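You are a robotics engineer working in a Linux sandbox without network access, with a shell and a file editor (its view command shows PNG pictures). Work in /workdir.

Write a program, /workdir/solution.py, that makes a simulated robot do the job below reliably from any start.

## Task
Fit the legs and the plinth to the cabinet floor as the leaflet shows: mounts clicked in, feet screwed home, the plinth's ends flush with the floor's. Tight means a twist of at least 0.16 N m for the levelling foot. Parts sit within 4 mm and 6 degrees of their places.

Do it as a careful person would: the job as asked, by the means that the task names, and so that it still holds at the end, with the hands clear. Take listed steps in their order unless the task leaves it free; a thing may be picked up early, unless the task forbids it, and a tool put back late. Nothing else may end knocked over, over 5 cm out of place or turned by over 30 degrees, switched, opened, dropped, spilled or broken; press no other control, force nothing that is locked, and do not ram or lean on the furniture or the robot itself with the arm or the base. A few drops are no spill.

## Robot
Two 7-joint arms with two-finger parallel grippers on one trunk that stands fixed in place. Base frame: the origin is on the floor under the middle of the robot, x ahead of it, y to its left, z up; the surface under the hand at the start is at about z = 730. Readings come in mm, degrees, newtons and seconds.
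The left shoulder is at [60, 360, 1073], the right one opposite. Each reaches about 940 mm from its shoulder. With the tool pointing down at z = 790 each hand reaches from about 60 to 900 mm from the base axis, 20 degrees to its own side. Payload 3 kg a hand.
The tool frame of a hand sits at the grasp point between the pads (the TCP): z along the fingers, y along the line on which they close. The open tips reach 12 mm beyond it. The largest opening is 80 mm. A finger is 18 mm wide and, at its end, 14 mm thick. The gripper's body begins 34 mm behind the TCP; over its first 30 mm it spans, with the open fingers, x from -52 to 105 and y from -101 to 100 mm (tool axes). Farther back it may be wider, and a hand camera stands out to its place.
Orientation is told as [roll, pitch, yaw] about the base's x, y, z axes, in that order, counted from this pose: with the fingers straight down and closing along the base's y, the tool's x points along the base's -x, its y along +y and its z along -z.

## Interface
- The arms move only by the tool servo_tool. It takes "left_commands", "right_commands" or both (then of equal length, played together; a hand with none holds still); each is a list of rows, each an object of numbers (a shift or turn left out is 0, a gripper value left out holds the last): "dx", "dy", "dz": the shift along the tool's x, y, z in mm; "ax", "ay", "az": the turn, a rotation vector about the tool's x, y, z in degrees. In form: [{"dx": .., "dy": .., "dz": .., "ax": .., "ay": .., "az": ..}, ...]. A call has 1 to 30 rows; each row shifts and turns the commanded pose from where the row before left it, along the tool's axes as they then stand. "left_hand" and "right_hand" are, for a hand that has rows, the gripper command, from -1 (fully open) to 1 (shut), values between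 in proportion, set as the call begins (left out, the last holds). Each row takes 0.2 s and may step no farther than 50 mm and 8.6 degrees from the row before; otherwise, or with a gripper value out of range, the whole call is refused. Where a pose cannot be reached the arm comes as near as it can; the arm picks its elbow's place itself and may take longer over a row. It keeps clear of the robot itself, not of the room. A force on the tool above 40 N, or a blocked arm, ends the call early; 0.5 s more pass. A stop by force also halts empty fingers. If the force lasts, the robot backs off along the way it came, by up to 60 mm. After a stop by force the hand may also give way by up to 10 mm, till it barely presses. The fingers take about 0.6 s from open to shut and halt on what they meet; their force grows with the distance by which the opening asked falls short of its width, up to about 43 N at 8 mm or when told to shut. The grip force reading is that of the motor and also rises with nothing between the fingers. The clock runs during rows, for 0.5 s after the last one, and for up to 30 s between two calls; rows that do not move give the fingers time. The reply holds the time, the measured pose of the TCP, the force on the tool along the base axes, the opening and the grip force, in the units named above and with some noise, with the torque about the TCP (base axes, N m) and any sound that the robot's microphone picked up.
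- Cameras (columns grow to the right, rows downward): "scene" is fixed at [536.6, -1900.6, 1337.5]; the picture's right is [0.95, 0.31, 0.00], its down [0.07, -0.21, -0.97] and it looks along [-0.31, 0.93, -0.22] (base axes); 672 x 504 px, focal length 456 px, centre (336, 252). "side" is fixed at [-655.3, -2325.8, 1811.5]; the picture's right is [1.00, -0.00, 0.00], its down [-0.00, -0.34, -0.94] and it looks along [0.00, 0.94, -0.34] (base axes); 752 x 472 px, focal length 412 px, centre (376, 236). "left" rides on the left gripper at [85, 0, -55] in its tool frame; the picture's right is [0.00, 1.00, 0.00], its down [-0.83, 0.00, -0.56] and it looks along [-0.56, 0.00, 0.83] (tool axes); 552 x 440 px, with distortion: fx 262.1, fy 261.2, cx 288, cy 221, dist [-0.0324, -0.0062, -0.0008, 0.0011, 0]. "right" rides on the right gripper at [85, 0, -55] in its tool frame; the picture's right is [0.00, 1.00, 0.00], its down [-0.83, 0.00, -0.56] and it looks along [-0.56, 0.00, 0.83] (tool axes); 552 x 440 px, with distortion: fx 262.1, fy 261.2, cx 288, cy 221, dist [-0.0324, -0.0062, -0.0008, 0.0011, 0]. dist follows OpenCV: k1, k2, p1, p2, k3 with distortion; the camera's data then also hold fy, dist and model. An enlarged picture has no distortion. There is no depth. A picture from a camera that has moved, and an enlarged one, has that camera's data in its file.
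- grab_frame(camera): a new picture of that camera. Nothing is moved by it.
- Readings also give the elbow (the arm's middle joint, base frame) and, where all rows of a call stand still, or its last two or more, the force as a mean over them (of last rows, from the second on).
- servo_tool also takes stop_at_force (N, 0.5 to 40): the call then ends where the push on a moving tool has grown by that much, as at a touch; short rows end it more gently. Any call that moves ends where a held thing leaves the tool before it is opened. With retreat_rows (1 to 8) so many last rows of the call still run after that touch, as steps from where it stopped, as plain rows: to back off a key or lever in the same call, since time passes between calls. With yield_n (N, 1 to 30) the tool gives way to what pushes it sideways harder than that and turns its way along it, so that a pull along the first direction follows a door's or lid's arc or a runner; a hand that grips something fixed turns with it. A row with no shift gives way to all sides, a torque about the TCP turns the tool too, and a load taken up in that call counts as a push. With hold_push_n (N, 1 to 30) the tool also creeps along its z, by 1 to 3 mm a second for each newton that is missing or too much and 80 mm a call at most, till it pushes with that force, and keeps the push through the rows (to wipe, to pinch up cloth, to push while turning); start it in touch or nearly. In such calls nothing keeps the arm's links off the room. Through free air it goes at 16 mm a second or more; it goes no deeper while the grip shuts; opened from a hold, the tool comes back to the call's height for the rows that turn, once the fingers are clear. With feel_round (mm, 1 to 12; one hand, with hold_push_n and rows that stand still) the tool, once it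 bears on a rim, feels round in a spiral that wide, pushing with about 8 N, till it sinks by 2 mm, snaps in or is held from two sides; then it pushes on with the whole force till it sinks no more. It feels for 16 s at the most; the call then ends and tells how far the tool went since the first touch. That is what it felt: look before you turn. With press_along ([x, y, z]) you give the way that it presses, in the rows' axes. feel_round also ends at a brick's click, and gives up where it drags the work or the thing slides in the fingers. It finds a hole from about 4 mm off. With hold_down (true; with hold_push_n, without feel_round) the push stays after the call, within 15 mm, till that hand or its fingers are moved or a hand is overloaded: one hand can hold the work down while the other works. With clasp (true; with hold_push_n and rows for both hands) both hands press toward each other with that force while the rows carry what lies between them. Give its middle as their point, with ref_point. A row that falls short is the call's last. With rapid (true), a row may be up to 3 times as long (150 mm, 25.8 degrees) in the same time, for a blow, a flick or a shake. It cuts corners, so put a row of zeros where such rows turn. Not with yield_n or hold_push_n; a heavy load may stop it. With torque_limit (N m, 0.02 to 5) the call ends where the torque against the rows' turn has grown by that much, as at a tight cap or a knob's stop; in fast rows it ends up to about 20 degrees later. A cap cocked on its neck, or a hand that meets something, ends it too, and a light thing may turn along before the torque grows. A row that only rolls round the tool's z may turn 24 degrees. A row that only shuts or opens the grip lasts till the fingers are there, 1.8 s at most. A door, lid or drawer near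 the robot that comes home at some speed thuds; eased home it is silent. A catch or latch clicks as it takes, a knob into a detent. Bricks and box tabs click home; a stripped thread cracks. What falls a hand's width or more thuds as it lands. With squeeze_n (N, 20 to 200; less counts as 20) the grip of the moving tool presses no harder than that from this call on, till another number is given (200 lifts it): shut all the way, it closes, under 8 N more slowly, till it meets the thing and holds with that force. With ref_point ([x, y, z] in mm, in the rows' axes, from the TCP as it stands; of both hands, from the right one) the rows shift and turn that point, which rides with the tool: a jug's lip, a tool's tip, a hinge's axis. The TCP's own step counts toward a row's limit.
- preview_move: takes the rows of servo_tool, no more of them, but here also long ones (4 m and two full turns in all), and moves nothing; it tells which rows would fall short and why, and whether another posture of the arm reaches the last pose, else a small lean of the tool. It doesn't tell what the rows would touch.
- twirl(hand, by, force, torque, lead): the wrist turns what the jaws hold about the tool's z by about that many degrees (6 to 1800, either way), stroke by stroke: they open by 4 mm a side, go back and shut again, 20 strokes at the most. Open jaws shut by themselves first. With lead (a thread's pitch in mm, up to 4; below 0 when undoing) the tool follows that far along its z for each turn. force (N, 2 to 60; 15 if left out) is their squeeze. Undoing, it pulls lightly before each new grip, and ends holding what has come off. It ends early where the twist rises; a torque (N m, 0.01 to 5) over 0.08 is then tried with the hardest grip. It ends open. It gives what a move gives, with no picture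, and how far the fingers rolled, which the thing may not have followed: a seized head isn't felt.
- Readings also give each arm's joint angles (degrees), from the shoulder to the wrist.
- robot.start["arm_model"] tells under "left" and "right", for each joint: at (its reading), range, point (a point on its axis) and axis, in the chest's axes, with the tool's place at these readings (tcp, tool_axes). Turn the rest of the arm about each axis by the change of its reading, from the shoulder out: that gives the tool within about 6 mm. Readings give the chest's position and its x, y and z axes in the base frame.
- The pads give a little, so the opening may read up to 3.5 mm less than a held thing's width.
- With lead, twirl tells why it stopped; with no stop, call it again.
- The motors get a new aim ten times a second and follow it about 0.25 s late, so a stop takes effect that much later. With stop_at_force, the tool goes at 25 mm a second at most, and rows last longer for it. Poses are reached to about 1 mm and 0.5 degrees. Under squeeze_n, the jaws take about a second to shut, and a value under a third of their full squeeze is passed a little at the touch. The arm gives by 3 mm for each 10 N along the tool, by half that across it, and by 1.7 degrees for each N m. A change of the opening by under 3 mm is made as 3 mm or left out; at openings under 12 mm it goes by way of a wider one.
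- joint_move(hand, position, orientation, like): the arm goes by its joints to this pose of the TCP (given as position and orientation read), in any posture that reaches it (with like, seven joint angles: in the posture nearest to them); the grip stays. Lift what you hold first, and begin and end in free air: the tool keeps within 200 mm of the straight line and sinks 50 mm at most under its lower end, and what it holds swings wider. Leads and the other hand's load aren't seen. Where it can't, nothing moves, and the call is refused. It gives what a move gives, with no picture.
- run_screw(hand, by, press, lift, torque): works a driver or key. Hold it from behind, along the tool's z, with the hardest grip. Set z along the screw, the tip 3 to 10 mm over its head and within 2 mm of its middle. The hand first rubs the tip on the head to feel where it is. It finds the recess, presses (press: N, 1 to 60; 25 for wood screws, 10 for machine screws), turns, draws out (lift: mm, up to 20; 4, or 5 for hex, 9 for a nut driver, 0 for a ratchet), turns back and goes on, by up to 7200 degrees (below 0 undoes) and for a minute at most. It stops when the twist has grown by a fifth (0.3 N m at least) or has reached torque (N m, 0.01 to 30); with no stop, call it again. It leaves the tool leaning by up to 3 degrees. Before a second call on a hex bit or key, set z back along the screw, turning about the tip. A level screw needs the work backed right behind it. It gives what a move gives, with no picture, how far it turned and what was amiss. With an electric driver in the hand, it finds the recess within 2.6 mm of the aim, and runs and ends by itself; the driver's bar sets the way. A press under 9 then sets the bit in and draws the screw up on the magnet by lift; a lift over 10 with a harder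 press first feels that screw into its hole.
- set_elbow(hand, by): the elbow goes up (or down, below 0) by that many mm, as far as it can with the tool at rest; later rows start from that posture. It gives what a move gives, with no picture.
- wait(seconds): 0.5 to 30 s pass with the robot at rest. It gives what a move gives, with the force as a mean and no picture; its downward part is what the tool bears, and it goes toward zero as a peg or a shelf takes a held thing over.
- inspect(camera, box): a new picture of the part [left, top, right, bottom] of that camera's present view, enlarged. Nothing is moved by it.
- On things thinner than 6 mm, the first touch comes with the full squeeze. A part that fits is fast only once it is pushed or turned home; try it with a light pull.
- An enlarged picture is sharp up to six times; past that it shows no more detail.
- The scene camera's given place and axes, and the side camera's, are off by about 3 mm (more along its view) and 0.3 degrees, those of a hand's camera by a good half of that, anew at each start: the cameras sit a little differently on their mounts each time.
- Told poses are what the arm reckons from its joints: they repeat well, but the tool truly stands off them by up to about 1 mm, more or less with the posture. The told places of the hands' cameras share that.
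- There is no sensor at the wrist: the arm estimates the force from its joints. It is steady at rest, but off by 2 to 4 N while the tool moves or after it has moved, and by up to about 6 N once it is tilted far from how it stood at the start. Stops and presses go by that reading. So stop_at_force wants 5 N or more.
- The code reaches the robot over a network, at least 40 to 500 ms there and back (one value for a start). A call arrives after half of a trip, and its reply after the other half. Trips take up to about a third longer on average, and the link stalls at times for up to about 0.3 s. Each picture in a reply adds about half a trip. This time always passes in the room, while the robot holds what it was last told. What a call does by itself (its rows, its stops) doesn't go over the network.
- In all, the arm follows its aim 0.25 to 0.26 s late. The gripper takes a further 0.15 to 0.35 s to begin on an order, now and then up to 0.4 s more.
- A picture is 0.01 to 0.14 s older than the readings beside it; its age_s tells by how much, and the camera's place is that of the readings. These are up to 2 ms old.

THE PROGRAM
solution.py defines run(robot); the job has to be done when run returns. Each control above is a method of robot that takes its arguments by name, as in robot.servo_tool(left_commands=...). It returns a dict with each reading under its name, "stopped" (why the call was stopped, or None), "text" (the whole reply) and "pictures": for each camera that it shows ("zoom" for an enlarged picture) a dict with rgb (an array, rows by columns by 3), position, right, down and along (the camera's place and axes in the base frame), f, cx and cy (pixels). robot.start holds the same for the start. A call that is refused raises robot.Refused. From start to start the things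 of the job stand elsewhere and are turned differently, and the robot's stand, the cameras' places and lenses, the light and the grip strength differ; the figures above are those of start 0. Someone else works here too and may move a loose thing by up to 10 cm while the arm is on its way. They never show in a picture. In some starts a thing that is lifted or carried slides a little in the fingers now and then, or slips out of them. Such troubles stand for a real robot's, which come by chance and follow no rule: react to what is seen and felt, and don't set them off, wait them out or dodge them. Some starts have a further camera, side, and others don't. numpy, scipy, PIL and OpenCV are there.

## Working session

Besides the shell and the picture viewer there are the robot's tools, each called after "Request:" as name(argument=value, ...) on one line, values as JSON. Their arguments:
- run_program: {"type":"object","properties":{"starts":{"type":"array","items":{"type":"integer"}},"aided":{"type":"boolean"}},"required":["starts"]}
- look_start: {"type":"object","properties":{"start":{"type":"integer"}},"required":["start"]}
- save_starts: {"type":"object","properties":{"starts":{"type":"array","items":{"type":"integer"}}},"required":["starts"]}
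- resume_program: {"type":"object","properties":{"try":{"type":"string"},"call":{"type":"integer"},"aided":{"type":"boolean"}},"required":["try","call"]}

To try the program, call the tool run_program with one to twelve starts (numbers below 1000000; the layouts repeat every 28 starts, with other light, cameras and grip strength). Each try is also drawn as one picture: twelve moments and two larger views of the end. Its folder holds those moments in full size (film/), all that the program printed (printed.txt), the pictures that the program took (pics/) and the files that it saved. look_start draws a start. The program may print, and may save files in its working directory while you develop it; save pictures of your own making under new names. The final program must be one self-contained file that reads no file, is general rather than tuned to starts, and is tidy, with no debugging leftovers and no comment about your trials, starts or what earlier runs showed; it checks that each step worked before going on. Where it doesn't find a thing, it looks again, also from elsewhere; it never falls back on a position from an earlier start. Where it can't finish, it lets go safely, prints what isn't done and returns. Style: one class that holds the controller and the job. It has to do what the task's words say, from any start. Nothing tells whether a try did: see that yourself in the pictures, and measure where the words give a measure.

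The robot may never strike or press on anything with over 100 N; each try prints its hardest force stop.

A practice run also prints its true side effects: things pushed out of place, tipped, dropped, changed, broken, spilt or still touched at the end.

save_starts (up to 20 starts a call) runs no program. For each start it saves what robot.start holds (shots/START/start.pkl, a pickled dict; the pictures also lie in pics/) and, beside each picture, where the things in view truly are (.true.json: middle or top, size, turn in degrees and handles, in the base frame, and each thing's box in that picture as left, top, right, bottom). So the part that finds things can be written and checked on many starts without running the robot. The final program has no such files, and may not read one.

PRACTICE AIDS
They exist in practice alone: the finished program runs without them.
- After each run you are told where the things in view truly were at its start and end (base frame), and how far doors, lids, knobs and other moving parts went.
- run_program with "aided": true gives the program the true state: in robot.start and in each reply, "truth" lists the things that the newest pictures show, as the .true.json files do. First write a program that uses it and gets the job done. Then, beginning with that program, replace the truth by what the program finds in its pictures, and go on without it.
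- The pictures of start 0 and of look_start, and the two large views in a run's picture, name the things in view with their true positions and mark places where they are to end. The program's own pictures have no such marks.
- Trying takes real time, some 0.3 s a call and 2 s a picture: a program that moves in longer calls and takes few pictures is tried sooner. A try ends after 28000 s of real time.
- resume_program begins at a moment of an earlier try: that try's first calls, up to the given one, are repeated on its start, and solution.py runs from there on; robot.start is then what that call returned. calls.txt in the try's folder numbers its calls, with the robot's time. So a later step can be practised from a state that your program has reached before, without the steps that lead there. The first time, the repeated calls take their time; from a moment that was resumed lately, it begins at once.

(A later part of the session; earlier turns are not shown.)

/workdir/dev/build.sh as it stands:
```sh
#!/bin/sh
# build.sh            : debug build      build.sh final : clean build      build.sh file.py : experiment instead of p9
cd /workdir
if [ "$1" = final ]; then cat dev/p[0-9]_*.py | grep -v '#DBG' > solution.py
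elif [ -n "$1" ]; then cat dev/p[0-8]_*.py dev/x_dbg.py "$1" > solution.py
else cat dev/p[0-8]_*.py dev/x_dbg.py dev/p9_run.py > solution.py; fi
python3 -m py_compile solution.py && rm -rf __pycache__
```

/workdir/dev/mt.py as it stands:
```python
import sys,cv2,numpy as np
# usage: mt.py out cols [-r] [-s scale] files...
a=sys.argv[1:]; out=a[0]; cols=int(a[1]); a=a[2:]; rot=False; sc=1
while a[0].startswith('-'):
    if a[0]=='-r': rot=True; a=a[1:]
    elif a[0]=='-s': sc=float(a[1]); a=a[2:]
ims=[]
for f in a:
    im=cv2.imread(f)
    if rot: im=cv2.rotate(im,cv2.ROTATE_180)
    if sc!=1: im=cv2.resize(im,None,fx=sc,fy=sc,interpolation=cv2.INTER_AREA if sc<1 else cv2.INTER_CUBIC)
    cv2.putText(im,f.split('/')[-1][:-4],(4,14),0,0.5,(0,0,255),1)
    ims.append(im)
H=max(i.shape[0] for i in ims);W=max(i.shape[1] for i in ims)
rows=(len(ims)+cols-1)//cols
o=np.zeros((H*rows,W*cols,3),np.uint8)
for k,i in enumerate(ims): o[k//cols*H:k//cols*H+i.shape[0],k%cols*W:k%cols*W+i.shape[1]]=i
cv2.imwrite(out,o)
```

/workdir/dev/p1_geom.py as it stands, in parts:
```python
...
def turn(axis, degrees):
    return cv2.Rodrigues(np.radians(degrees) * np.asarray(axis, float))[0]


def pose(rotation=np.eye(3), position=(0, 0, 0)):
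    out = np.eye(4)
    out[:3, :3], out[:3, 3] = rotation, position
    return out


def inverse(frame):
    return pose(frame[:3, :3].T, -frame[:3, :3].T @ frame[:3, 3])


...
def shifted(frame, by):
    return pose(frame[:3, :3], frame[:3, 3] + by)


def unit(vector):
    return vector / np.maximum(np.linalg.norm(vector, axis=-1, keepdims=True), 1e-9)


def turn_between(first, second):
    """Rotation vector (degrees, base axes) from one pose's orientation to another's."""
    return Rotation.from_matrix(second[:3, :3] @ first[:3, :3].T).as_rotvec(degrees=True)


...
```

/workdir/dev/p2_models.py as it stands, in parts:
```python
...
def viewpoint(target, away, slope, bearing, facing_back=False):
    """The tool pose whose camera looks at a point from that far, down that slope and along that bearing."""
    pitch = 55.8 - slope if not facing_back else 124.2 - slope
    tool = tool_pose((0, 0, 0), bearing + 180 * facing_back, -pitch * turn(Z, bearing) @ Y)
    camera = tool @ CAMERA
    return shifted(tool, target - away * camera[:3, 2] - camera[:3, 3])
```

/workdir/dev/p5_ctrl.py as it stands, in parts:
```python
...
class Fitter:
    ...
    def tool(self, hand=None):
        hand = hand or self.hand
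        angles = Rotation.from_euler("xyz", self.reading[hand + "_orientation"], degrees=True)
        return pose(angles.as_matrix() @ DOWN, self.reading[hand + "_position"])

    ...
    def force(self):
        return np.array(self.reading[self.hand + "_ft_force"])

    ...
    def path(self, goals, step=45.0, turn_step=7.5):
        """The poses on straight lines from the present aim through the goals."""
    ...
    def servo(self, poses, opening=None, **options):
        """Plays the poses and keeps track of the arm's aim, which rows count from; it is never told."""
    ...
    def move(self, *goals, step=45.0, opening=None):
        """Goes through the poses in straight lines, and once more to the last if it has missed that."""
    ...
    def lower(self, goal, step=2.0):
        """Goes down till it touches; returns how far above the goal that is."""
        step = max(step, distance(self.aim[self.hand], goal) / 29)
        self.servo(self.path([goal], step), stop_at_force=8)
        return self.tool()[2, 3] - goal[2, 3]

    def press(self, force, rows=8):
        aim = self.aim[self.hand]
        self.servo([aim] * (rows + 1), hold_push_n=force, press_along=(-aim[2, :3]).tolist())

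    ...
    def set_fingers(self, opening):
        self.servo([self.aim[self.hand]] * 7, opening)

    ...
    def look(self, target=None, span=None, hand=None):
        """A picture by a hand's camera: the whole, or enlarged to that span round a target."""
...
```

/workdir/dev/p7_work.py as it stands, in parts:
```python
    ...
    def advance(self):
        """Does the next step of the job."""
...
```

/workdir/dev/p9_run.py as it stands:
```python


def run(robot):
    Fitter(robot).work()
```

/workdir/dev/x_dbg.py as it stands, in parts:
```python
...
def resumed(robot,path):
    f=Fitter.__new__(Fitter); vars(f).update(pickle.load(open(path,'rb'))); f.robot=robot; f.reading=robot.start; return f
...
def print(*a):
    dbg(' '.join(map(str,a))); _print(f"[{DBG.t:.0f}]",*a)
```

```bash
cd /workdir
cut -c1-170 runs/018_start20/log.txt | sed -n '3,200p' | grep -v "examine" | sed -e 's/  */ /g'
```

```text
[ 42s] pick mount [433.0, 146.0, 749.0] lean 0 right yaw 157 tilt 0 z 759.3 cost 0.5 real 73
[ 78s] f002 pegs 0.20 0.67 mount 0.80 d[-0.9, -2.7, -0.8] r[8.7, -32.8, 83.9]
[ 82s] f003 held mount 0.91 d[0.5, 1.4, 0.4] r[-0.2, -0.0, -0.2]
[ 82s] f004 seat floor 0.96 d[0.3, -2.5, 0.8] r[-0.0, -0.0, -0.0]
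[ 88s] touch at 0.22 (rim 10.6)
[ 90s] servo_tool right [546.3, -163.5, 772.6] F[-6.5, 0.4, 29.7] gap 30.0 snap 
[ 90s] pressed [ 0.31 0.53 -1.27] snap
[ 96s] f005 fitted mount 0.88 d[0.5, -0.6, -1.7] r[-0.3, 0.0, 0.1]
[ 96s] pick mount [389.0, -81.0, 747.0] lean 0 right yaw 112 tilt 0 z 757.6 cost 0.5 real 127
[ 110s] f007 pegs 0.91 0.19 mount 0.83 d[-0.3, -0.7, 1.5] r[0.3, -0.0, 0.1]
[ 115s] f008 held mount 0.87 d[0.0, 0.4, 0.7] r[0.1, 0.5, 0.0]
[ 115s] f009 seat floor 0.97 d[-1.5, -2.0, 0.9] r[-0.0, 0.0, -0.1]
[ 121s] touch at 0.69 (rim 10.6)
[ 123s] servo_tool right [640.5, -161.9, 772.9] F[-12.3, -1.8, 30.5] gap 30.0 snap 
[ 123s] pressed [ 1.1 0.67 -0.81] snap
[ 130s] f010 fitted mount 0.87 d[1.4, -0.1, -1.6] r[-0.0, 0.5, -0.1]
[ 130s] pick mount [618.0, 414.0, 748.0] lean 0 left yaw -60 tilt 0 z 758.7 cost 0.8 real 170
[ 151s] f012 pegs 0.84 0.26 mount 0.86 d[0.3, 0.8, -1.3] r[-0.0, 0.1, -0.0]
[ 156s] f013 held mount 0.89 d[-0.6, -0.9, 0.6] r[-0.0, 0.2, -0.0]
[ 156s] f014 seat floor 0.98 d[-0.2, -2.8, 1.5] r[-0.0, -0.0, -0.1]
[ 161s] touch at 0.02 (rim 10.6)
[ 163s] servo_tool left [642.6, 61.9, 773.2] F[-10.3, 4.2, 29.3] gap 30.0 snap 
[ 163s] pressed [ 0.9 -0.02 -1.28] snap
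[ 169s] f015 fitted mount 0.85 d[0.9, 0.2, -1.3] r[0.0, 0.3, -0.1]
[ 169s] pick mount [826.0, 34.0, 747.0] lean 0 left yaw 179 tilt 30 z 760.8 cost 7.5 real 209
[ 190s] f017 held mount 0.93 d[0.2, 0.4, -0.1] r[0.7, 0.5, -0.4]
[ 198s] pick mount [397.0, 33.0, 747.0] lean 0 left yaw -60 tilt 0 z 758.1 cost 0.5 real 240
[ 214s] f020 pegs 0.27 0.88 mount 0.80 d[0.7, 0.6, -0.7] r[5.0, 29.8, 84.6]
[ 217s] f021 held mount 0.87 d[-0.0, 0.7, 0.8] r[0.5, -0.1, -0.1]
[ 217s] f022 seat floor 0.86 d[0.2, -3.0, 1.4] r[-0.0, 0.0, -0.2]
[ 222s] touch at 0.05 (rim 10.6)
[ 225s] servo_tool left [547.1, 60.8, 772.6] F[-10.9, 9.2, 30.7] gap 30.0 snap 
[ 225s] pressed [ 0.31 0.44 -1.45] snap
[ 231s] f023 fitted mount 0.88 d[-0.0, 0.8, -1.0] r[0.1, 0.1, -0.1]
[ 231s] pick clip [520.0, 194.0, 748.0] lean 0 left yaw -101 tilt 0 z 746.1 cost 2.6 real 278
[ 247s] f025 held clip 0.83 d[-0.8, -0.7, -1.2] r[-0.1, -3.3, 0.3]
[ 247s] f026 seat mount 0.85 d[0.5, -0.3, -1.0] r[-0.0, -0.0, -0.1]
[ 251s] touch at 21.76 (rim 21.0)
[ 255s] poke [0 0] [ 0.33 -0.66 9.4 ]
[ 258s] pressed [ 0.1 -0.81 0.76] 
[ 264s] f027 fitted clip 0.80 d[0.6, 0.5, 0.7] r[0.2, -0.2, -0.1]
[ 264s] pick clip [497.0, 288.0, 748.0] lean 0 left yaw -61 tilt 0 z 745.8 cost 2.4 real 315
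[ 281s] f029 held clip 0.79 d[-1.0, -0.7, -0.9] r[0.2, -3.9, -0.3]
[ 281s] f030 seat mount 0.87 d[0.1, -0.4, -1.4] r[0.1, -0.1, -0.1]
[ 285s] touch at 22.31 (rim 21.0)
[ 289s] poke [0 0] [ 0.9 -0.01 -0.3 ]
[ 291s] pressed [ 0.42 -0.09 0.7 ] 
[ 297s] f031 fitted clip 0.83 d[-0.1, 0.1, 1.7] r[-0.1, 0.0, 0.1]
[ 297s] awkward [('leg', [905.0, -200.0, 770.0], np.float64(2.4)), ('leg', [843.0, -40.0, 770.0], np.float64(2.4))]
[ 297s] pick leg [780.0, -183.0, 769.0] lean 0 right yaw -0 tilt 0 z 796.3 cost 0.3 real 358
[ 318s] f033 held leg 0.86 d[-0.2, 0.4, 0.9] r[-0.4, 0.4, -0.1]
[ 318s] f034 seat mount 0.79 d[1.0, 0.1, -2.1] r[-0.2, 0.2, -0.1]
[ 322s] touch at 22.24 (rim 21.0)
[ 326s] poke [0 0] [ 0.05 0.32 20.7 ]
[ 329s] poke [0.65 0. ] [ 0.65 0.62 20.5 ]
[ 333s] poke [0.33 0.56] [0.45 0.52 1.1 ]
[ 335s] pressed [0.62 0.39 2.24] 
[ 341s] f035 fitted leg 0.90 d[-0.4, -0.6, 2.4] r[-0.2, 0.2, -0.6]
[ 341s] pick leg [422.0, -252.0, 769.0] lean 0 left yaw -95 tilt 0 z 796.6 cost 0.3 real 408
[ 362s] f037 held leg 0.83 d[0.4, -1.4, 0.4] r[0.4, 0.4, -0.2]
[ 362s] f038 seat mount 0.86 d[0.4, 1.2, -1.6] r[0.1, 0.1, -0.2]
[ 369s] touch at 0.80 (rim 21.0)
[ 371s] pressed [ 0.32 -0.32 0.79] 
[ 376s] f039 fitted leg 0.95 d[0.2, 0.1, 0.6] r[0.0, 0.1, 0.3]
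[ 376s] pick leg [843.0, -40.0, 770.0] lean 0 right yaw 54 tilt 23 z 797.1 cost 2.9 real 451
[ 398s] f042 held leg 0.86 d[-0.0, 0.1, -0.5] r[-0.4, 0.6, -1.1]
[ 398s] f043 seat mount 0.98 d[0.1, 0.9, -1.9] r[-0.1, 0.1, 0.1]
[ 404s] touch at 0.52 (rim 21.0)
[ 406s] pressed [-0.02 0.54 0.42] 
[ 412s] f044 fitted leg 0.89 d[-0.0, -0.1, 0.4] r[0.0, 0.1, 0.1]
[ 412s] pick leg [905.0, -200.0, 770.0] lean 0 right yaw 15 tilt 30 z 797.4 cost 2.7 real 486
[ 428s] f046 held leg 0.71 d[-0.5, 2.6, -1.5] r[-1.9, -0.7, -1.8]
[ 428s] f047 seat mount 0.94 d[-0.3, 1.3, -1.5] r[-0.2, -0.1, -0.2]
[ 435s] touch at -0.43 (rim 21.0)
[ 438s] pressed [ 0.06 1.14 -0.42] 
[ 443s] f048 fitted leg 0.83 d[0.1, -0.8, -0.1] r[0.1, -0.2, 0.2]
[ 443s] pick foot [598.0, -492.0, 744.0] lean 0 right yaw -43 tilt 0 z 753.5 cost 0.5 real 526
[ 461s] f050 held foot 0.84 d[1.2, 0.1, 1.0] r[-0.3, 0.6, 0.0]
[ 461s] f051 seat leg 0.86 d[-0.7, 0.3, 3.3] r[-0.0, 0.2, 0.0]
[ 466s] touch at 5.66 (rim 13.0)
[ 469s] pressed [0.19 0.43 5.56] 
[ 523s] twirl right [639.6, -162.6, 854.6] F[1.2, 2.7, -1.8] gap 71.2 
[ 562s] twirl right [639.9, -163.0, 853.3] F[1.3, 1.4, -1.4] gap 69.9 the twist at the wrist rose to the torque asked for
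[ 562s] screwed [ 1.51 -0.05 2.56]
[ 568s] f052 fitted foot 0.61 d[0.7, -0.9, -3.5] r[-0.1, 0.7, -0.2]
[ 568s] pick foot [455.0, -180.0, 746.0] lean 0 right yaw 1 tilt 0 z 752.5 cost 0.5 real 678
[ 583s] f054 held foot 0.78 d[-0.9, -0.3, 0.4] r[-0.8, 1.0, -0.0]
[ 583s] f055 seat leg 0.87 d[-2.1, -1.3, 2.4] r[-0.1, 0.3, -0.1]
[ 588s] touch at 6.07 (rim 13.0)
[ 590s] pressed [0.89 0.83 5.87] 
[ 645s] twirl right [638.7, 60.5, 848.8] F[-0.4, 2.3, -1.4] gap 70.9 
[ 684s] twirl right [639.5, 60.0, 845.8] F[1.7, 2.5, -1.4] gap 71.5 the twist at the wrist rose to the torque asked for
[ 684s] screwed [ 0.03 -0.62 -2.23]
[ 690s] f056 fitted foot 0.68 d[0.6, 0.1, -2.6] r[0.0, -0.2, -0.0]
[ 690s] pick foot [827.0, -331.0, 744.0] lean 0 right yaw -16 tilt 0 z 750.8 cost 0.9 real 812
[ 706s] f058 held foot 0.71 d[-3.7, 0.1, 2.6] r[-0.5, -0.5, -0.0]
[ 706s] f059 seat leg 0.78 d[-2.0, -0.4, 1.0] r[-0.0, 0.0, 0.0]
[ 710s] touch at 13.03 (rim 13.0)
[ 713s] poke [0 0] [ 1.27 0.38 12.6 ]
[ 717s] poke [0.65 0. ] [ 1.87 -0.02 12.5 ]
[ 720s] poke [0.33 0.56] [ 0.77 0.58 12.5 ]
[ 724s] poke [-0.32 0.56] [ 0.77 0.78 12.6 ]
[ 728s] poke [-0.65 0. ] [ 1.27 -0.02 12.3 ]
[ 731s] poke [-0.33 -0.56] [ 1.27 -0.72 12.4 ]
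[ 734s] poke [ 0.33 -0.56] [ 1.77 -1.12 12.5 ]
[ 738s] poke [1.3 0. ] [ 2.87 0.28 12.5 ]
[ 742s] poke [1.13 0.65] [ 2.17 0.18 12.6 ]
[ 745s] poke [0.65 1.13] [ 1.67 1.18 12.4 ]
[ 748s] poke [0. 1.3] [ 0.47 1.48 12.3 ]
[ 752s] poke [-0.65 1.13] [-0.53 1.48 8.7 ]
[ 754s] pressed [-0.25 1.58 8.74] 
[ 810s] twirl right [546.4, -162.8, 846.2] F[2.0, 2.1, -1.8] gap 69.7 
[ 850s] twirl right [545.9, -161.7, 843.9] F[1.7, 1.8, -2.0] gap 70.5 the twist at the wrist rose to the torque asked for
[ 850s] screwed [-1.33 -1.28 0.16]
[ 855s] f060 fitted foot 0.63 d[0.3, -0.1, -1.1] r[0.2, -0.1, -0.0]
[ 855s] pick foot [498.0, -430.0, 747.0] lean 39 right yaw -87 tilt 39 z 752.5 cost 1.8 real 999
[ 876s] f062 held foot 0.72 d[1.3, 2.0, 0.1] r[0.1, -1.4, -0.0]
[ 876s] f063 seat leg 0.83 d[-0.4, -1.0, 0.1] r[-0.2, -0.2, 0.0]
[ 881s] touch at 7.19 (rim 13.0)
[ 883s] pressed [0.05 0.25 7.01] 
[ 938s] twirl right [548.8, 61.8, 847.5] F[2.1, 2.5, -1.9] gap 69.7 
[ 977s] twirl right [547.7, 62.1, 845.1] F[1.4, 3.3, -1.7] gap 70.9 the twist at the wrist rose to the torque asked for
[ 977s] screwed [ 2.99 3.64 -0.81]
[ 982s] f064 fitted foot 0.60 d[-0.5, 0.4, 0.8] r[-0.2, 0.4, 0.1]
[ 990s] Done.
```

```bash
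cd /workdir && for s in 0 25; do echo == $s; cut -c1-170 runs/018_start$s/log.txt | awk '/pick clip/{p=1} p{print; n++} n>17{exit}' | sed -e 's/  */ /g'; done; grep -h -B3 "no free way" runs/018_start25/log.txt | cut -c1-200 | grep -v "floor\|clip("
```

```text
== 0
[ 271s] pick clip [472.0, 468.0, 748.0] lean 0 left yaw -12 tilt 0 z 745.8 cost 2.4 real 308
[ 275s] f029 examine clip 0.93 d[-1.6, 0.6, -0.3] r[-0.0, -0.1, -0.2]
[ 288s] f030 held clip 0.86 d[-0.7, -0.4, 0.2] r[-0.1, -0.1, -0.1]
[ 288s] f031 seat mount 0.90 d[1.2, -2.1, -0.5] r[-0.0, -0.1, -0.1]
[ 292s] touch at 22.08 (rim 21.0)
[ 296s] poke [0 0] [ 0.81 -0.16 20.6 ]
[ 300s] poke [0.65 0. ] [ 1.11 -0.76 20.2 ]
[ 305s] poke [0.33 0.56] [ 0.21 -0.36 20.1 ]
[ 308s] poke [-0.32 0.56] [ 0.41 -0.26 19.8 ]
[ 313s] poke [-0.65 0. ] [ 0.61 -0.16 19.4 ]
[ 317s] poke [-0.33 -0.56] [ 0.71 -0.36 19. ]
[ 322s] poke [ 0.33 -0.56] [ 0.81 -0.56 18.8 ]
[ 326s] poke [1.3 0. ] [ 0.91 -0.76 18.6 ]
[ 331s] poke [1.13 0.65] [ 0.51 -0.66 18.8 ]
[ 335s] poke [0.65 1.13] [ 0.71 -0.66 18.2 ]
[ 338s] pressed [ 0.35 -0.76 18.98] 
[ 344s] f032 fitted clip 0.64 d[0.8, -0.1, 19.6] r[0.0, 1.9, 0.1]
[ 354s] pressed [-0.56 -0.66 18.58] 
== 25
[ 678s] pick clip [374.0, 118.0, 748.0] lean 0 right yaw -162 tilt 0 z 746.0 cost 2.6 real 627
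[ 685s] f030 examine clip 0.91 d[-0.8, 1.8, 1.6] r[0.1, -0.4, -0.8]
[ 706s] f031 held clip 0.78 d[-2.6, -1.7, 2.4] r[0.1, 0.2, -0.5]
[ 706s] f032 seat mount 0.85 d[-1.9, -0.8, -2.7] r[0.1, 0.0, -0.1]
[ 711s] touch at 23.04 (rim 21.0)
[ 716s] poke [0 0] [ 1.77 -0.05 17.14]
[ 719s] pressed [ 0.62 -0.05 19.05] 
[ 726s] f033 fitted clip 0.61 d[0.3, 0.1, 20.8] r[-0.1, 2.6, -0.1]
[ 738s] pressed [ 0.65 0.08 18.66] 
[ 746s] f034 fitted clip 0.39 d[0.1, 0.0, 18.8] r[0.5, 1.1, 0.1]
[ 750s] f035 fitted clip 0.48 d[-0.0, 0.2, 19.5] r[0.3, 1.3, 0.1]
[ 750s] Setback: a clip isn't in its seat.
[ 798s] floor [588.4, -151.4, 756.0] yaw -0.0 lean 0.0 plinth [742.3, -158.1, 737.1] yaw 3.1 lean 0.0
[ 798s] clip(594,274,748;0.26) clip(663,-16,749,l90;0.13) foot(400,-92,744;0.44) foot(843,-395,745;0.43) foot(488,-594,746;0.34) foot(612,-507,746,l37;0.19) leg(336,-303
[ 798s] pick clip [594.0, 274.0, 748.0] lean 0 left yaw -41 tilt 7 z 745.9 cost 3.6 real 722
[ 811s] f036 examine clip 0.95 d[0.8, -0.8, 0.5] r[-0.1, -0.1, -2.8]
[ 829s] f037 held clip 0.82 d[-0.7, -0.4, 0.9] r[-0.1, -0.2, 0.1]
[ 829s] f038 seat mount 0.84 d[-4.8, -1.2, -2.5] r[0.0, -0.2, 0.1]
[  120s] pick mount [706.0, 58.0, 755.0] lean 0 left yaw -83 tilt 0 z 765.6 cost 1.3 real 150
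[  132s]   f006 examine mount 0.89 d[-0.3, 0.2, -0.6] r[0.1, 0.1, -0.1]
[  148s]   f007 pegs 0.02 0.91 mount 0.84 d[2.7, 1.2, -0.3] r[5.4, 30.3, 84.3]
[  148s] Setback: no free way for the hand.
--
[  215s] pick mount [291.0, -97.0, 748.0] lean 0 left yaw -100 tilt 0 z 758.5 cost 0.8 real 229
[  234s]   f008 examine mount 0.95 d[-1.7, -1.9, 0.1] r[0.1, -0.2, 0.1]
[  249s]   f009 pegs 0.90 0.03 mount 0.86 d[4.3, 3.4, 0.1] r[0.0, 0.2, -0.2]
[  249s] Setback: no free way for the hand.
--
[  316s] pick mount [293.0, -94.0, 747.0] lean 0 left yaw -100 tilt 0 z 758.0 cost 0.8 real 311
[  335s]   f010 examine mount 0.92 d[-0.7, -2.1, 0.8] r[0.0, -0.1, -0.4]
[  350s]   f011 pegs 0.81 0.05 mount 0.73 d[4.0, -1.5, 2.3] r[-0.3, -0.4, -0.9]
[  350s] Setback: no free way for the hand.
--
[  417s] pick mount [294.0, -96.0, 748.0] lean 0 left yaw -99 tilt 0 z 758.5 cost 0.8 real 392
[  436s]   f012 examine mount 0.92 d[-1.0, -1.4, 0.4] r[0.1, -0.2, -0.5]
[  451s]   f013 pegs 0.88 0.02 mount 0.82 d[4.2, 3.3, 0.5] r[0.4, 0.1, -0.6]
[  451s] Setback: no free way for the hand.
```

```bash
cd /workdir && awk '$1>274 && $1<312' runs/018_start0/moves.txt | sed -e 's/  */ /g' -e 's/servo_tool//' | cut -c1-190; echo;  awk '$1>700 && $1<740' runs/018_start25/moves.txt | sed -e 's/  */ /g' -e 's/servo_tool//'| cut -c1-190; echo;  awk '$1>243 && $1<259' runs/018_start20/moves.txt | sed -e 's/  */ /g' -e 's/servo_tool//'| cut -c1-190; python3 dev/mt.py /tmp/m.png 4 -s 0.75 runs/018_start0/f03{0,1,2,3}.jpg runs/018_start25/f03{1,2,3,4}.jpg runs/018_start20/f02{5,6,7,9}.jpg
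```

```text
 274.9  left [485.6, 464.7, 811.5] F[-1.4, -0.6, -0.4] gap 80.0 [-0.2, 0.2, -12.5] ['left_hand']
 276.5  left [483.6, 464.8, 809.5] F[-0.2, -1.7, -0.2] gap 51.0 [-0.3, 0.1, -12.1] ['left_hand']
 277.7  left [483.9, 465.1, 785.7] F[-2.1, 0.7, 0.0] gap 51.0 [-0.2, 0.1, -12.1] []
 280.1  left [483.7, 466.0, 745.1] F[0.2, 0.2, 0.7] gap 51.0 [0.2, 0.0, -12.5] ['stop_at_force']
 282.3  left [483.8, 465.8, 745.3] F[0.6, -0.1, 0.3] gap 36.6 [0.1, 0.0, -12.5] ['left_hand']
 283.9  left [483.6, 465.3, 785.3] F[-0.4, -1.2, -1.6] gap 36.6 [0.2, 0.0, -12.5] []
 288.2  left [575.6, 38.0, 829.7] F[-1.6, -0.6, -1.0] gap 36.6 [0.1, -0.2, 0.1] []
 289.9  left [547.3, 38.0, 808.2] F[-1.6, 0.6, -1.8] gap 36.6 [0.0, 0.3, 0.1] []
 292.5  left [547.0, 37.3, 795.3] F[-0.9, 1.1, -1.1] gap 36.6 stopped in row 10 (left hand): the force on the tool changed by as much as was asked; the commanded pose now lies on the row's l
 293.3  left [547.1, 37.8, 797.4] F[-0.8, 0.8, -4.5] gap 36.6 [0.0, 0.3, 0.2] []
 294.3  left [547.2, 37.7, 796.8] F[-0.7, 0.0, -3.4] gap 36.6 [0.0, 0.3, 0.1] []
 296.1  left [547.5, 37.1, 794.9] F[-9.7, 6.0, 29.6] gap 36.6 [0.1, 0.5, 0.0] ['hold_push_n', 'press_along']
 296.9  left [547.1, 37.6, 795.5] F[-1.1, 1.3, -4.6] gap 36.6 [0.1, 0.4, 0.1] []
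 297.7  left [547.2, 37.8, 799.4] F[0.4, 0.9, -4.6] gap 36.6 [0.1, 0.3, 0.1] []
 298.7  left [547.5, 37.6, 798.0] F[-0.3, 1.1, -1.9] gap 36.6 [0.3, 0.3, 0.1] []
 300.5  left [547.8, 36.5, 794.5] F[-9.0, 9.1, 28.7] gap 36.6 [0.2, 0.5, -0.1] ['hold_push_n', 'press_along']
 301.3  left [547.1, 37.3, 795.8] F[-1.1, 0.5, -4.1] gap 36.6 [0.2, 0.3, -0.1] []
 302.1  left [547.6, 37.7, 798.4] F[-0.9, 3.1, -4.3] gap 36.6 [0.3, 0.3, -0.1] []
 303.1  left [546.5, 37.8, 798.1] F[0.8, 2.9, -2.2] gap 36.6 [0.0, -0.2, -0.1] []
 304.9  left [546.9, 36.9, 794.4] F[-8.3, 9.5, 29.9] gap 36.6 [0.1, 0.0, -0.2] ['hold_push_n', 'press_along']
 305.7  left [546.9, 37.5, 796.4] F[-1.0, 1.4, -4.2] gap 36.6 [-0.2, -0.2, -0.1] []
 306.7  left [546.9, 37.8, 797.5] F[1.4, 1.1, -3.8] gap 36.6 [0.1, 0.0, 0.3] []
 308.5  left [547.1, 37.0, 794.1] F[-9.5, 6.5, 29.2] gap 36.6 [0.1, 0.3, 0.1] ['hold_push_n', 'press_along']
 309.3  left [547.0, 37.3, 795.0] F[1.1, 2.1, -3.4] gap 36.6 [-0.1, 0.0, 0.3] []
 310.1  left [547.0, 37.8, 798.6] F[1.6, 0.7, -6.3] gap 36.6 [0.0, 0.0, 0.3] []
 311.1  left [547.0, 37.8, 798.6] F[1.3, 0.5, -3.7] gap 36.6 [0.0, 0.0, 0.3] []

 703.7  right [570.2, -249.7, 950.9] F[0.3, -0.7, 1.8] gap 36.9 [0.0, 0.2, 7.6] []
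 705.5  right [578.0, -263.5, 833.3] F[-0.2, -0.2, 2.6] gap 36.9 [-0.1, 0.1, 0.0] []
 708.2  right [548.7, -262.3, 807.4] F[0.9, -2.7, 0.2] gap 36.9 [0.0, -0.2, 0.6] []
 711.0  right [549.0, -262.3, 795.4] F[-1.0, -1.2, 1.2] gap 36.9 stopped in row 9 (right hand): the force on the tool changed by as much as was asked; the commanded pose now lies on the row'
 712.1  right [548.5, -262.3, 797.5] F[-1.1, -0.2, -2.1] gap 36.9 [-0.2, -0.1, 0.6] []
 713.5  right [548.7, -262.4, 796.7] F[-1.1, -1.0, -1.1] gap 36.9 [0.0, -0.1, 0.6] []
 715.7  right [550.3, -262.4, 791.5] F[-2.7, -4.0, 26.6] gap 36.9 [-0.2, -0.2, 0.5] ['hold_push_n', 'press_along']
 718.7  right [550.2, -262.3, 791.4] F[-1.4, -5.3, 31.0] gap 36.9 [-0.4, -0.2, 0.6] ['hold_push_n', 'press_along']
 720.2  right [549.3, -262.0, 792.0] F[3.3, 0.9, -3.9] gap 36.9 [0.1, -0.4, 0.5] []
 723.0  right [549.6, -262.1, 792.5] F[-0.1, -1.9, 0.2] gap 47.9 [0.0, -0.2, 0.5] ['right_hand']
 725.0  right [548.1, -263.1, 858.3] F[1.1, -1.9, 0.2] gap 47.9 [0.0, -0.2, 0.5] []
 726.2  right [549.3, -261.9, 837.9] F[1.7, -0.3, 0.5] gap 47.9 [0.0, -0.2, 0.5] ['right_hand']
 728.7  right [549.6, -262.0, 857.5] F[0.7, -0.3, 0.9] gap 51.7 [0.0, -0.2, 0.5] ['right_hand']
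 730.2  right [549.4, -261.9, 835.9] F[0.0, -1.2, 1.1] gap 51.7 [0.0, -0.2, 0.5] []
 733.0  right [549.7, -262.7, 792.4] F[-0.3, -0.7, 1.7] gap 51.7 [0.0, -0.2, 0.5] ['stop_at_force']
 735.6  right [549.7, -262.7, 792.5] F[0.0, -1.2, 1.7] gap 36.9 [0.0, -0.2, 0.5] ['right_hand']
 738.5  right [550.3, -262.2, 791.0] F[-10.6, -3.8, 29.5] gap 36.9 [-0.3, 0.1, 0.5] ['hold_push_n', 'press_along']

 247.2  left [576.0, -162.8, 831.2] F[0.0, -0.5, -0.6] gap 36.7 [0.1, 0.1, -0.2] []
 248.9  left [547.8, -161.9, 808.8] F[0.0, 1.0, 0.3] gap 36.7 [0.4, 3.2, -0.1] []
 251.4  left [548.0, -162.1, 795.9] F[-0.5, 0.8, 0.6] gap 36.7 stopped in row 10 (left hand): the force on the tool changed by as much as was asked; the commanded pose now lies on the row's 
 252.2  left [547.6, -162.2, 797.5] F[-0.9, 0.2, -2.8] gap 36.7 [0.5, 3.3, -0.1] []
 253.2  left [547.6, -162.0, 797.8] F[-1.1, -0.1, -1.3] gap 36.7 [0.0, 3.2, -0.2] []
 255.0  left [547.8, -162.9, 784.3] F[-6.1, 7.0, 19.6] gap 36.7 [-0.2, 3.1, -0.2] ['hold_push_n', 'press_along']
 257.5  left [547.9, -163.0, 774.9] F[-8.2, 11.2, 28.9] gap 36.7 [-0.1, 3.0, -0.2] ['hold_push_n', 'press_along']
 258.7  left [547.9, -162.5, 774.8] F[-0.5, 3.2, 6.4] gap 36.7 [-0.1, 2.9, -0.2] []
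```

View /tmp/m.png

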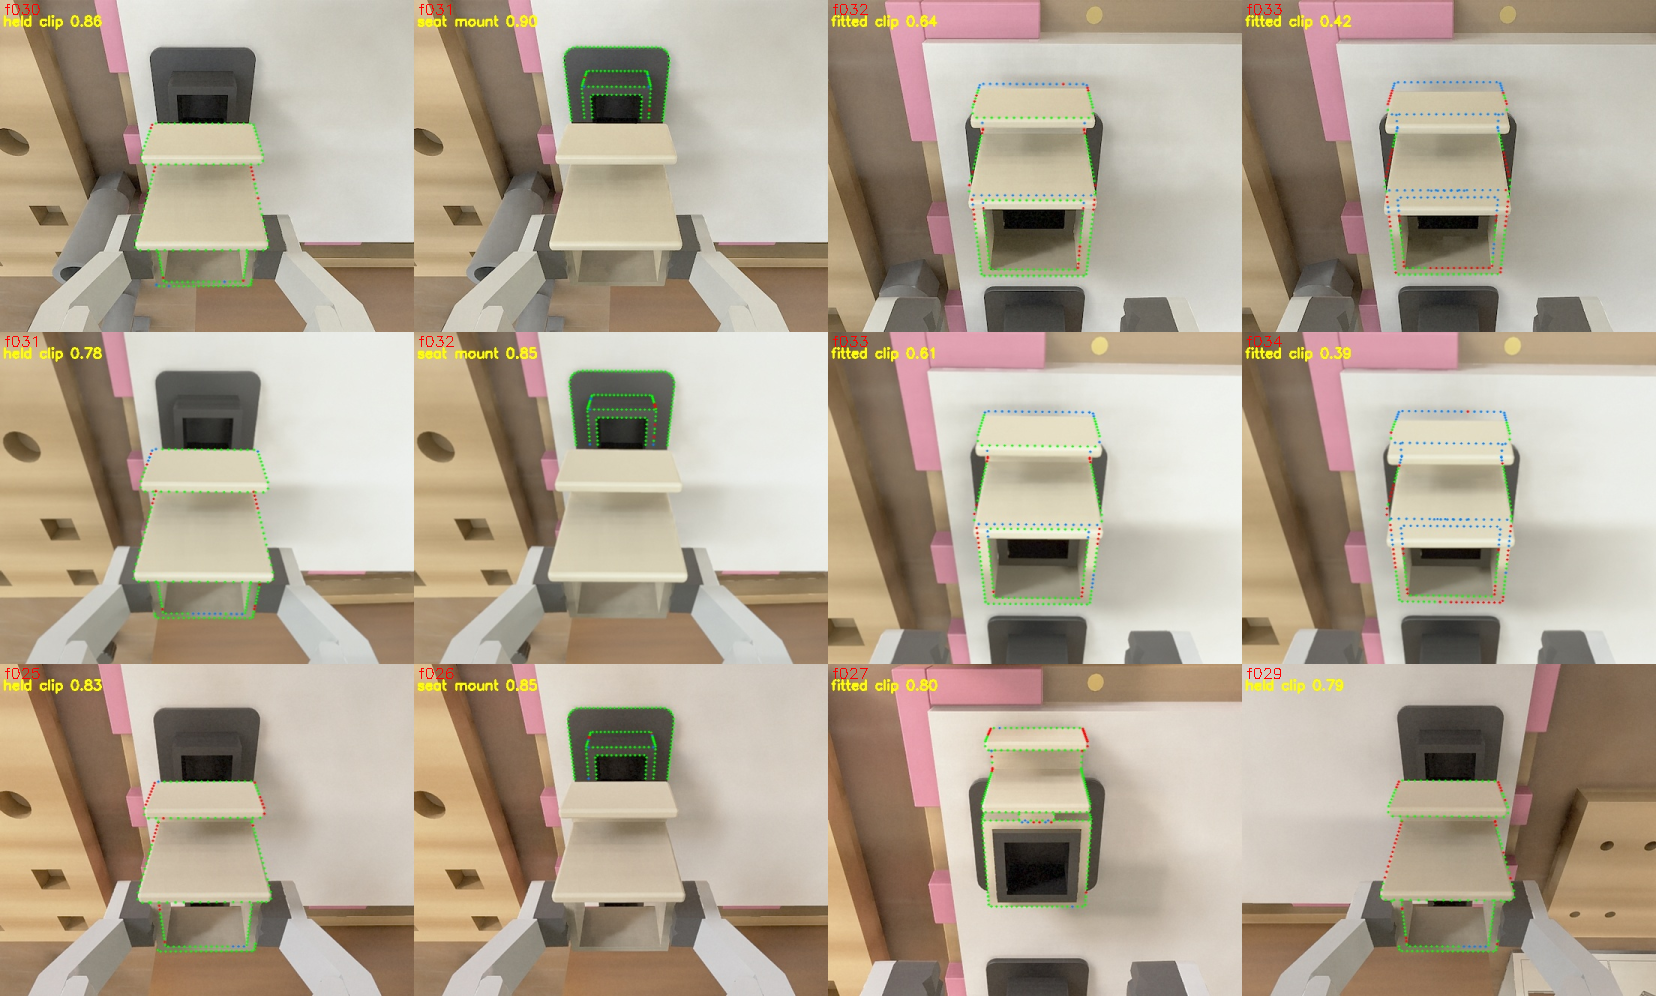

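```bash
cd /workdir
cat > dev/res.sh <<'E'
#!/bin/sh
# res.sh run time : the state file at/after that time and the call to resume from
cd /workdir; python3 - "$1" "$2" <<'P'
import sys,glob
run,t=sys.argv[1],float(sys.argv[2])
fs=sorted(glob.glob(f'/workdir/runs/{run}/state_*.pkl'),key=lambda f:float(f.split('_')[-1][:-4]))
f=min(fs,key=lambda f:abs(float(f.split('_')[-1][:-4])-t)); ts=float(f.split('_')[-1][:-4])
calls=[l.split() for l in open(f'/workdir/runs/{run}/calls.txt')]
print(f, [c for c in calls if abs(float(c[1])-ts)<0.35])
P
E
chmod +x dev/res.sh; dev/res.sh 018_start0 271; dev/res.sh 018_start25 678; dev/res.sh 018_start20 982
```

```text
/workdir/runs/018_start0/state_0271.3.pkl [['161', '271.3', 's', 'servo_tool'], ['162', '271.4', 's', 'inspect']]
/workdir/runs/018_start25/state_0677.9.pkl [['328', '677.9', 's', 'servo_tool']]
/workdir/runs/018_start20/state_0982.3.pkl [['400', '982.3', 's', 'servo_tool'], ['401', '982.3', 's', 'inspect']]
```

```bash
cd /workdir && cat > dev/e7.py <<'E'


def run(robot):
    f = resumed(robot, '/workdir/runs/018_start0/state_0271.3.pkl')
    def insert(home, ray):
        goal = home @ inverse(f.held.grip)
        toward = np.sign((f.shoulder[f.hand] - home[:3, 3]) * [1, 1, 0])
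        u = unit(toward)
        def at(lift, off, tilt, err):
            part = pose(turn(np.cross(Z, u), tilt) @ home[:3, :3], home[:3, 3] + (21 + lift) * Z + off * toward + err)
            return part @ inverse(f.held.grip)
        def say(tag):
            p = f.tool() @ f.held.grip
            print(tag, np.round(p[:3, 3] - home[:3, 3], 2), np.round(turn_between(home, p), 1), f.force(), f.reading.get('heard') or '')
        errs = [(0, 0), (1, 1), (-1, -1), (1, -1), (-1, 1), (0, 0)]
        for e in errs:
            e = np.r_[e, 0]
            print('err', e)
            f.move(at(14, 2, 6, e), step=10)
            f.lower(at(-3, 2, 6, e), step=1); say(' touch')
            z = (f.tool() @ f.held.grip)[2, 3] - home[2, 3] - 21
            f.servo(f.path([at(z - 1.5, 2, 6, e), at(z - 1.5, -1.5, 6, e)], 0.7) + [at(z - 1.5, -1.5, 6, e)] * 2); say(' slid')
            if e is errs[-1]: break
            last = e
            f.aim[f.hand] = at(z - 1.5, -1.5, 6, e)
            f.servo(f.path([at(z - 1.5, 0, 6, e)])); f.aim[f.hand] = at(z - 1.5, 0, 6, e)
        f.aim[f.hand] = at(z - 1.5, 0, 6, e)
        f.servo(f.path([at(z - 1.5, -1.2, 6, e), at(z - 4, -1, 3, e)], 0.7)); say(' half')
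        f.aim[f.hand] = at(z - 4, -1, 3, e)
        f.servo(f.path([at(z - 9, -0.5, 0, e)], 0.7)); say(' straight')
        f.aim[f.hand] = at(z - 9, -0.5, 0, e)
        return True
    f.insert = insert
    f.advance(); f.advance()
    print(open('log.txt').read()[-700:])
E
dev/build.sh dev/e7.py
```

```text
(no output)
```

Request:
resume_program(try="018_start0", call=162, aided=true)

```text
start 0: the program ran to its end; ended at 349 s after 43 calls; force stops 0; side effects: none; picture: runs/019_start0/film.png
truly, at the start (base frame, mm): cabinet leg middle [787.0, -51.0, 769.0], turned -41.0 degrees; cabinet leg middle [831.0, 137.0, 769.0], turned 18.0 degrees; cabinet leg middle [634.0, -33.0, 769.0], turned 106.0 degrees; cabinet leg middle [891.0, -49.0, 769.0], turned -10.0 degrees; plinth clip middle [471.0, 469.0, 747.0], turned -102.0 degrees; plinth clip middle [392.0, 269.0, 747.0], turned 45.0 degrees; plinth board middle [727.0, 181.0, 778.0], turned -90.0 degrees; leg mount middle [576.0, 581.0, 747.0], turned -27.0 degrees; levelling foot middle [876.0, -164.0, 744.0], turned 160.0 degrees; leg mount middle [403.0, 183.0, 747.0], turned 175.0 degrees; levelling foot middle [357.0, -242.0, 744.0], turned 48.0 degrees; leg mount middle [399.0, 384.0, 747.0], turned -74.0 degrees; levelling foot middle [528.0, -266.0, 744.0], turned -128.0 degrees; leg mount middle [688.0, 608.0, 747.0], turned 121.0 degrees; levelling foot middle [419.0, -105.0, 744.0], turned 150.0 degrees; leg board middle [611.0, -125.0, 740.0], turned -90.0 degrees
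truly, at the end (base frame, mm): cabinet leg middle [787.0, -51.0, 769.0], turned -41.0 degrees; cabinet leg middle [831.0, 137.0, 769.0], turned 18.0 degrees; cabinet leg middle [634.0, -33.0, 769.0], turned 106.0 degrees; cabinet leg middle [891.0, -49.0, 769.0], turned -10.0 degrees; plinth clip middle [534.0, 38.0, 776.0], turned -90.0 degrees; plinth clip middle [392.0, 269.0, 747.0], turned 45.0 degrees; plinth board middle [727.0, 181.0, 778.0], turned -90.0 degrees; leg mount middle [546.0, 262.0, 763.0], turned -90.0 degrees; levelling foot middle [876.0, -164.0, 744.0], turned 160.0 degrees; leg mount middle [546.0, 38.0, 763.0], turned 90.0 degrees; levelling foot middle [357.0, -242.0, 744.0], turned 48.0 degrees; leg mount middle [641.0, 262.0, 763.0], turned 90.0 degrees; levelling foot middle [528.0, -266.0, 744.0], turned -128.0 degrees; leg mount middle [641.0, 38.0, 763.0], turned 90.0 degrees; levelling foot middle [419.0, -105.0, 744.0], turned 150.0 degrees; cabinet floor middle [586.0, 150.0, 747.0], turned -90.0 degrees
[288] err [0 0 0]
[294]  touch [-2.86  2.85 21.84] [-4.  -3.9  0. ] [-0.5  0.5 -0.3] 
[298]  slid [-0.21  0.05 20.74] [-4.  -3.7  0. ] [-5.1  1.7  2.6] 
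[298] err [1 1 0]
[303]  touch [-1.73  4.6  21.85] [-4.2 -4.1  0. ] [-0.2  0.4  0.7] 
[306]  slid [ 0.19  3.02 21.74] [-4.1 -3.7  0. ] [-7.1  6.8  6.4] 
[307] err [-1 -1  0]
[312]  touch [-3.93  2.   21.95] [-4.2 -4.1  0. ] [-1.  -0.7  0. ] 
[315]  slid [-2.96 -0.4  21.94] [-3.8 -3.9  0. ] [-6.4  3.8  5.9] 
[316] err [ 1 -1  0]
[318]  touch [-2.73  1.8  32.25] [-4.2 -4.1  0. ] [-2.6 -0.4 -2. ] 
[321]  slid [-1.74 -0.17 31.93] [-3.7 -3.6  0. ] [-15.7   5.4   4. ] 
[322] err [-1  1  0]
[325]  touch [-2.91  3.17 32.95] [-4.3 -4.2 -0. ] [-0.7 -2.9 -1. ] 
[328]  slid [-0.66  1.25 30.64] [-4.  -3.9  0. ] [-5.2  1.2 -1.9] 
[329] err [0 0 0]
[332]  touch [-0.75  1.85 30.25] [-4.4 -4.4 -0. ] [ 0.2 -4.3 -2.2] 
[336]  slid [-0.28  0.95 27.24] [-4.  -4.2  0. ] [-2.6  0.1 -1.7] 
[338]  half [-0.51  0.34 25.19] [-2.1 -2.2 -0.2] [-4.   0.5 -2.5] 
[340]  straight [-1.16  0.24 21.88] [ 0.2 -0.1 -0.3] [-8.   2.2  4.5] 
[349]  1.8  32.25] [-4.2 -4.1  0. ] [-2.6 -0.4 -2. ] 
[  321s]  slid [-1.74 -0.17 31.93] [-3.7 -3.6  0. ] [-15.7   5.4   4. ] 
[  322s] err [-1  1  0]
[  325s]  touch [-2.91  3.17 32.95] [-4.3 -4.2 -0. ] [-0.7 -2.9 -1. ] 
[  328s]  slid [-0.66  1.25 30.64] [-4.  -3.9  0. ] [-5.2  1.2 -1.9] 
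[  329s] err [0 0 0]
[  332s]  touch [-0.75  1.85 30.25] [-4.4 -4.4 -0. ] [ 0.2 -4.3 -2.2] 
[  336s]  slid [-0.28  0.95 27.24] [-4.  -4.2  0. ] [-2.6  0.1 -1.7] 
[  338s]  half [-0.51  0.34 25.19] [-2.1 -2.2 -0.2] [-4.   0.5 -2.5] 
[  340s]  straight [-1.16  0.24 21.88] [ 0.2 -0.1 -0.3] [-8.   2.2  4.5] 
[  343s] pressed [-0.03  0.11  0.98] 
[  349s]   f004 fitted clip 0.78 d[0.0, -0.5, 0.1] r[-0.2, 1.1, -0.3]
```

```bash
cd /workdir && awk '$1>305 && $1<345' runs/019_start0/moves.txt | sed -e 's/  */ /g' -e 's/servo_tool//' -e 's/stopped in row \([0-9]*\).*asked;.*one /stop\1 /' | cut -c1-150; python3 -c "
import json;d=json.load(open('/workdir/shots/0/pics/000_left.true.json'));print(d['things'][:2])"; sed -n 1,80p dev/e3.py
```

```text
 306.3  left [546.0, 41.1, 794.9] F[-7.1, 6.8, 6.4] gap 36.6 [-4.1, -3.7, 0.6] []
 307.1  left [545.9, 41.1, 795.0] F[-3.7, 3.9, 5.0] gap 36.6 [-4.2, -3.8, 0.7] []
 308.1  left [541.9, 40.7, 807.3] F[-1.2, -0.1, -2.3] gap 36.6 [-4.2, -4.0, 0.7] []
 311.7  left [541.8, 40.1, 795.1] F[-1.0, -0.7, 0.0] gap 36.6 stopped in row 15 (left hand): the force on the tool changed by as much as was asked; th
 314.9  left [542.8, 37.6, 795.1] F[-6.4, 3.8, 5.9] gap 36.6 [-3.8, -3.9, 0.6] []
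 315.7  left [542.7, 37.7, 795.1] F[-2.8, 2.0, 4.6] gap 36.6 [-3.9, -4.0, 0.6] []
 316.7  left [542.8, 38.6, 806.6] F[-1.6, 1.1, -4.6] gap 36.6 [-4.2, -4.0, 0.6] []
 318.0  left [543.0, 39.9, 805.4] F[-2.6, -0.4, -2.0] gap 36.6 stopped in row 4 (left hand): the force on the tool changed by as much as was asked; th
 321.4  left [544.1, 37.8, 805.1] F[-15.7, 5.4, 4.0] gap 36.6 [-3.7, -3.6, 0.6] []
 322.2  left [544.1, 37.9, 805.1] F[-10.9, 1.8, 2.1] gap 36.6 [-3.9, -3.8, 0.5] []
 323.0  left [542.7, 41.4, 807.0] F[-0.6, -2.9, -3.0] gap 36.6 [-4.3, -3.9, 0.6] []
 325.1  left [542.8, 41.3, 806.1] F[-0.7, -2.9, -1.0] gap 36.6 stopped in row 7 (left hand): the force on the tool changed by as much as was asked; th
 328.2  left [545.1, 39.3, 803.8] F[-5.2, 1.2, -1.9] gap 36.6 [-4.0, -3.9, 0.6] []
 329.1  left [544.9, 40.5, 804.1] F[-1.6, -1.6, -4.0] gap 36.6 [-4.2, -4.1, 0.6] []
 329.9  left [543.6, 40.9, 806.9] F[-0.3, -1.5, -3.4] gap 36.6 [-4.3, -4.3, 0.6] []
 332.2  left [544.9, 40.0, 803.4] F[0.2, -4.3, -2.2] gap 36.6 stopped in row 9 (left hand): the force on the tool changed by as much as was asked; the
 335.5  left [545.4, 39.0, 800.4] F[-2.6, 0.1, -1.7] gap 36.6 [-4.0, -4.2, 0.6] []
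 336.2  left [545.2, 39.6, 801.3] F[0.1, -1.4, -1.9] gap 36.6 [-4.3, -4.3, 0.6] []
 338.3  left [545.7, 37.9, 798.4] F[-4.0, 0.5, -2.5] gap 36.6 [-2.1, -2.2, 0.3] []
 340.5  left [545.6, 37.2, 795.1] F[-8.0, 2.2, 4.5] gap 36.6 [0.2, -0.1, 0.2] []
 343.1  left [546.7, 37.1, 774.2] F[-15.2, 6.9, 31.6] gap 36.6 [0.1, -0.2, 0.3] ['hold_push_n', 'press_along']
 344.3  left [546.7, 37.4, 774.2] F[-1.4, -1.0, 1.5] gap 36.6 [0.1, -0.2, 0.3] []
[{'name': 'cabinet leg', 'centre': [787.0, -51.0, 769.0], 'size': [29.0, 29.0, 78.0], 'yaw': -41.0, 'tilt': 0, 'foot_top_z': [730.0, 807.0], 'box': [70, 209, 112, 247]}, {'name': 'cabinet leg', 'centre': [831.0, 137.0, 769.0], 'size': [29.0, 29.0, 78.0], 'yaw': 18.0, 'tilt': 0, 'foot_top_z': [730.0, 807.0], 'box': [190, 229, 217, 268]}]
def run(robot):
    robot.start.setdefault('arm_model',{h:{'point':[[60,360*SIDE[h],0]]} for h in HANDS})
    for h in HANDS: robot.start['pictures'][h]=robot.grab_frame(camera=h)['pictures'][h]
    s=X0(robot); h='left'
    G=tool_pose([547.0,37.75,772.7],heading(-s.tool(h)[:3,0])-0.3,(-.15,-.25,0))
    tg=np.array([545,37,781.])
    V=viewpoint(tg,270,6,90)
    s.move('right',shifted(V,[0,-100,150]),shifted(V,[0,-30,50]),opening=80)
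    s.move('right',V,step=10,stop_at_force=10)
    def shot(n):
        v=s.look('right',tg,60); s.keep(v,n)
    s.move(h,shifted(G,[0,0,34])); s.move(h,shifted(G,[0,0,24]),step=3); s.st(h,'above')
    shot('a0')
    v=s.look(h,[546,37,770],80); s.keep(v,'b0')
    for i in range(14):
        s.servo(h,[dict(dz=1),{},{}]); s.st(h,'down')
        if i in (3,6,9): shot(f'a{i//3}')
        if s.force(h)[2]>25: break
    shot('a4')
    for i in range(3):
        s.servo(h,[{}]*10,hold_push_n=25); s.st(h,'  push')
    shot('a5')
```

```bash
cd /workdir && cat > dev/e8.py <<'E'


ERR = np.array([1.5, 0.7, 0])
def run(robot):
    f = resumed(robot, '/workdir/runs/018_start0/state_0271.3.pkl')
    def insert(home, ray):
        goal = shifted(home, ERR) @ inverse(f.held.grip)
        grip = f.held.grip
        tg = home[:3, 3] + 21 * Z
        f.hand = 'right'; V = viewpoint(tg, 270, 6, 90)
        f.move(shifted(V, [0, -100, 170]), shifted(V, [0, -30, 60])); f.move(V, step=10); f.hand = 'left'
        n = [0]
        def say(tag):
            p = f.tool() @ grip
            print(tag, np.round(p[:3, 3] - home[:3, 3], 2), np.round(turn_between(home, p), 1), f.force(), f.reading.get('heard') or '')
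            v = f.look(tg - 8 * X, 60, 'right'); im = (255 * (v.rgb[::-1, ::-1, ::-1] / 255.) ** 0.6).astype(np.uint8).copy()
            cv2.putText(im, tag, (5, 40), 0, 0.8, (0, 0, 255), 2); cv2.imwrite(f's{n[0]}.png', im); n[0] += 1
        f.move(shifted(goal, 35 * Z), step=10); f.move(shifted(goal, 24 * Z), step=2); say('above')
        f.lower(shifted(goal, 15 * Z), step=0.5); say('touch')
        f.servo([f.aim['left']] * 10); say('wait')
        f.set_fingers(42); say('open')
        f.servo([f.aim['left']] * 15); say('wait')
        f.set_fingers(0); say('shut')
        f.press(30, 6); say('press')
        f.press(30, 10); say('press')
        raise KeyboardInterrupt
    f.insert = insert
    try: f.advance()
    except KeyboardInterrupt: pass
E
dev/build.sh dev/e8.py
```

```text
(no output)
```

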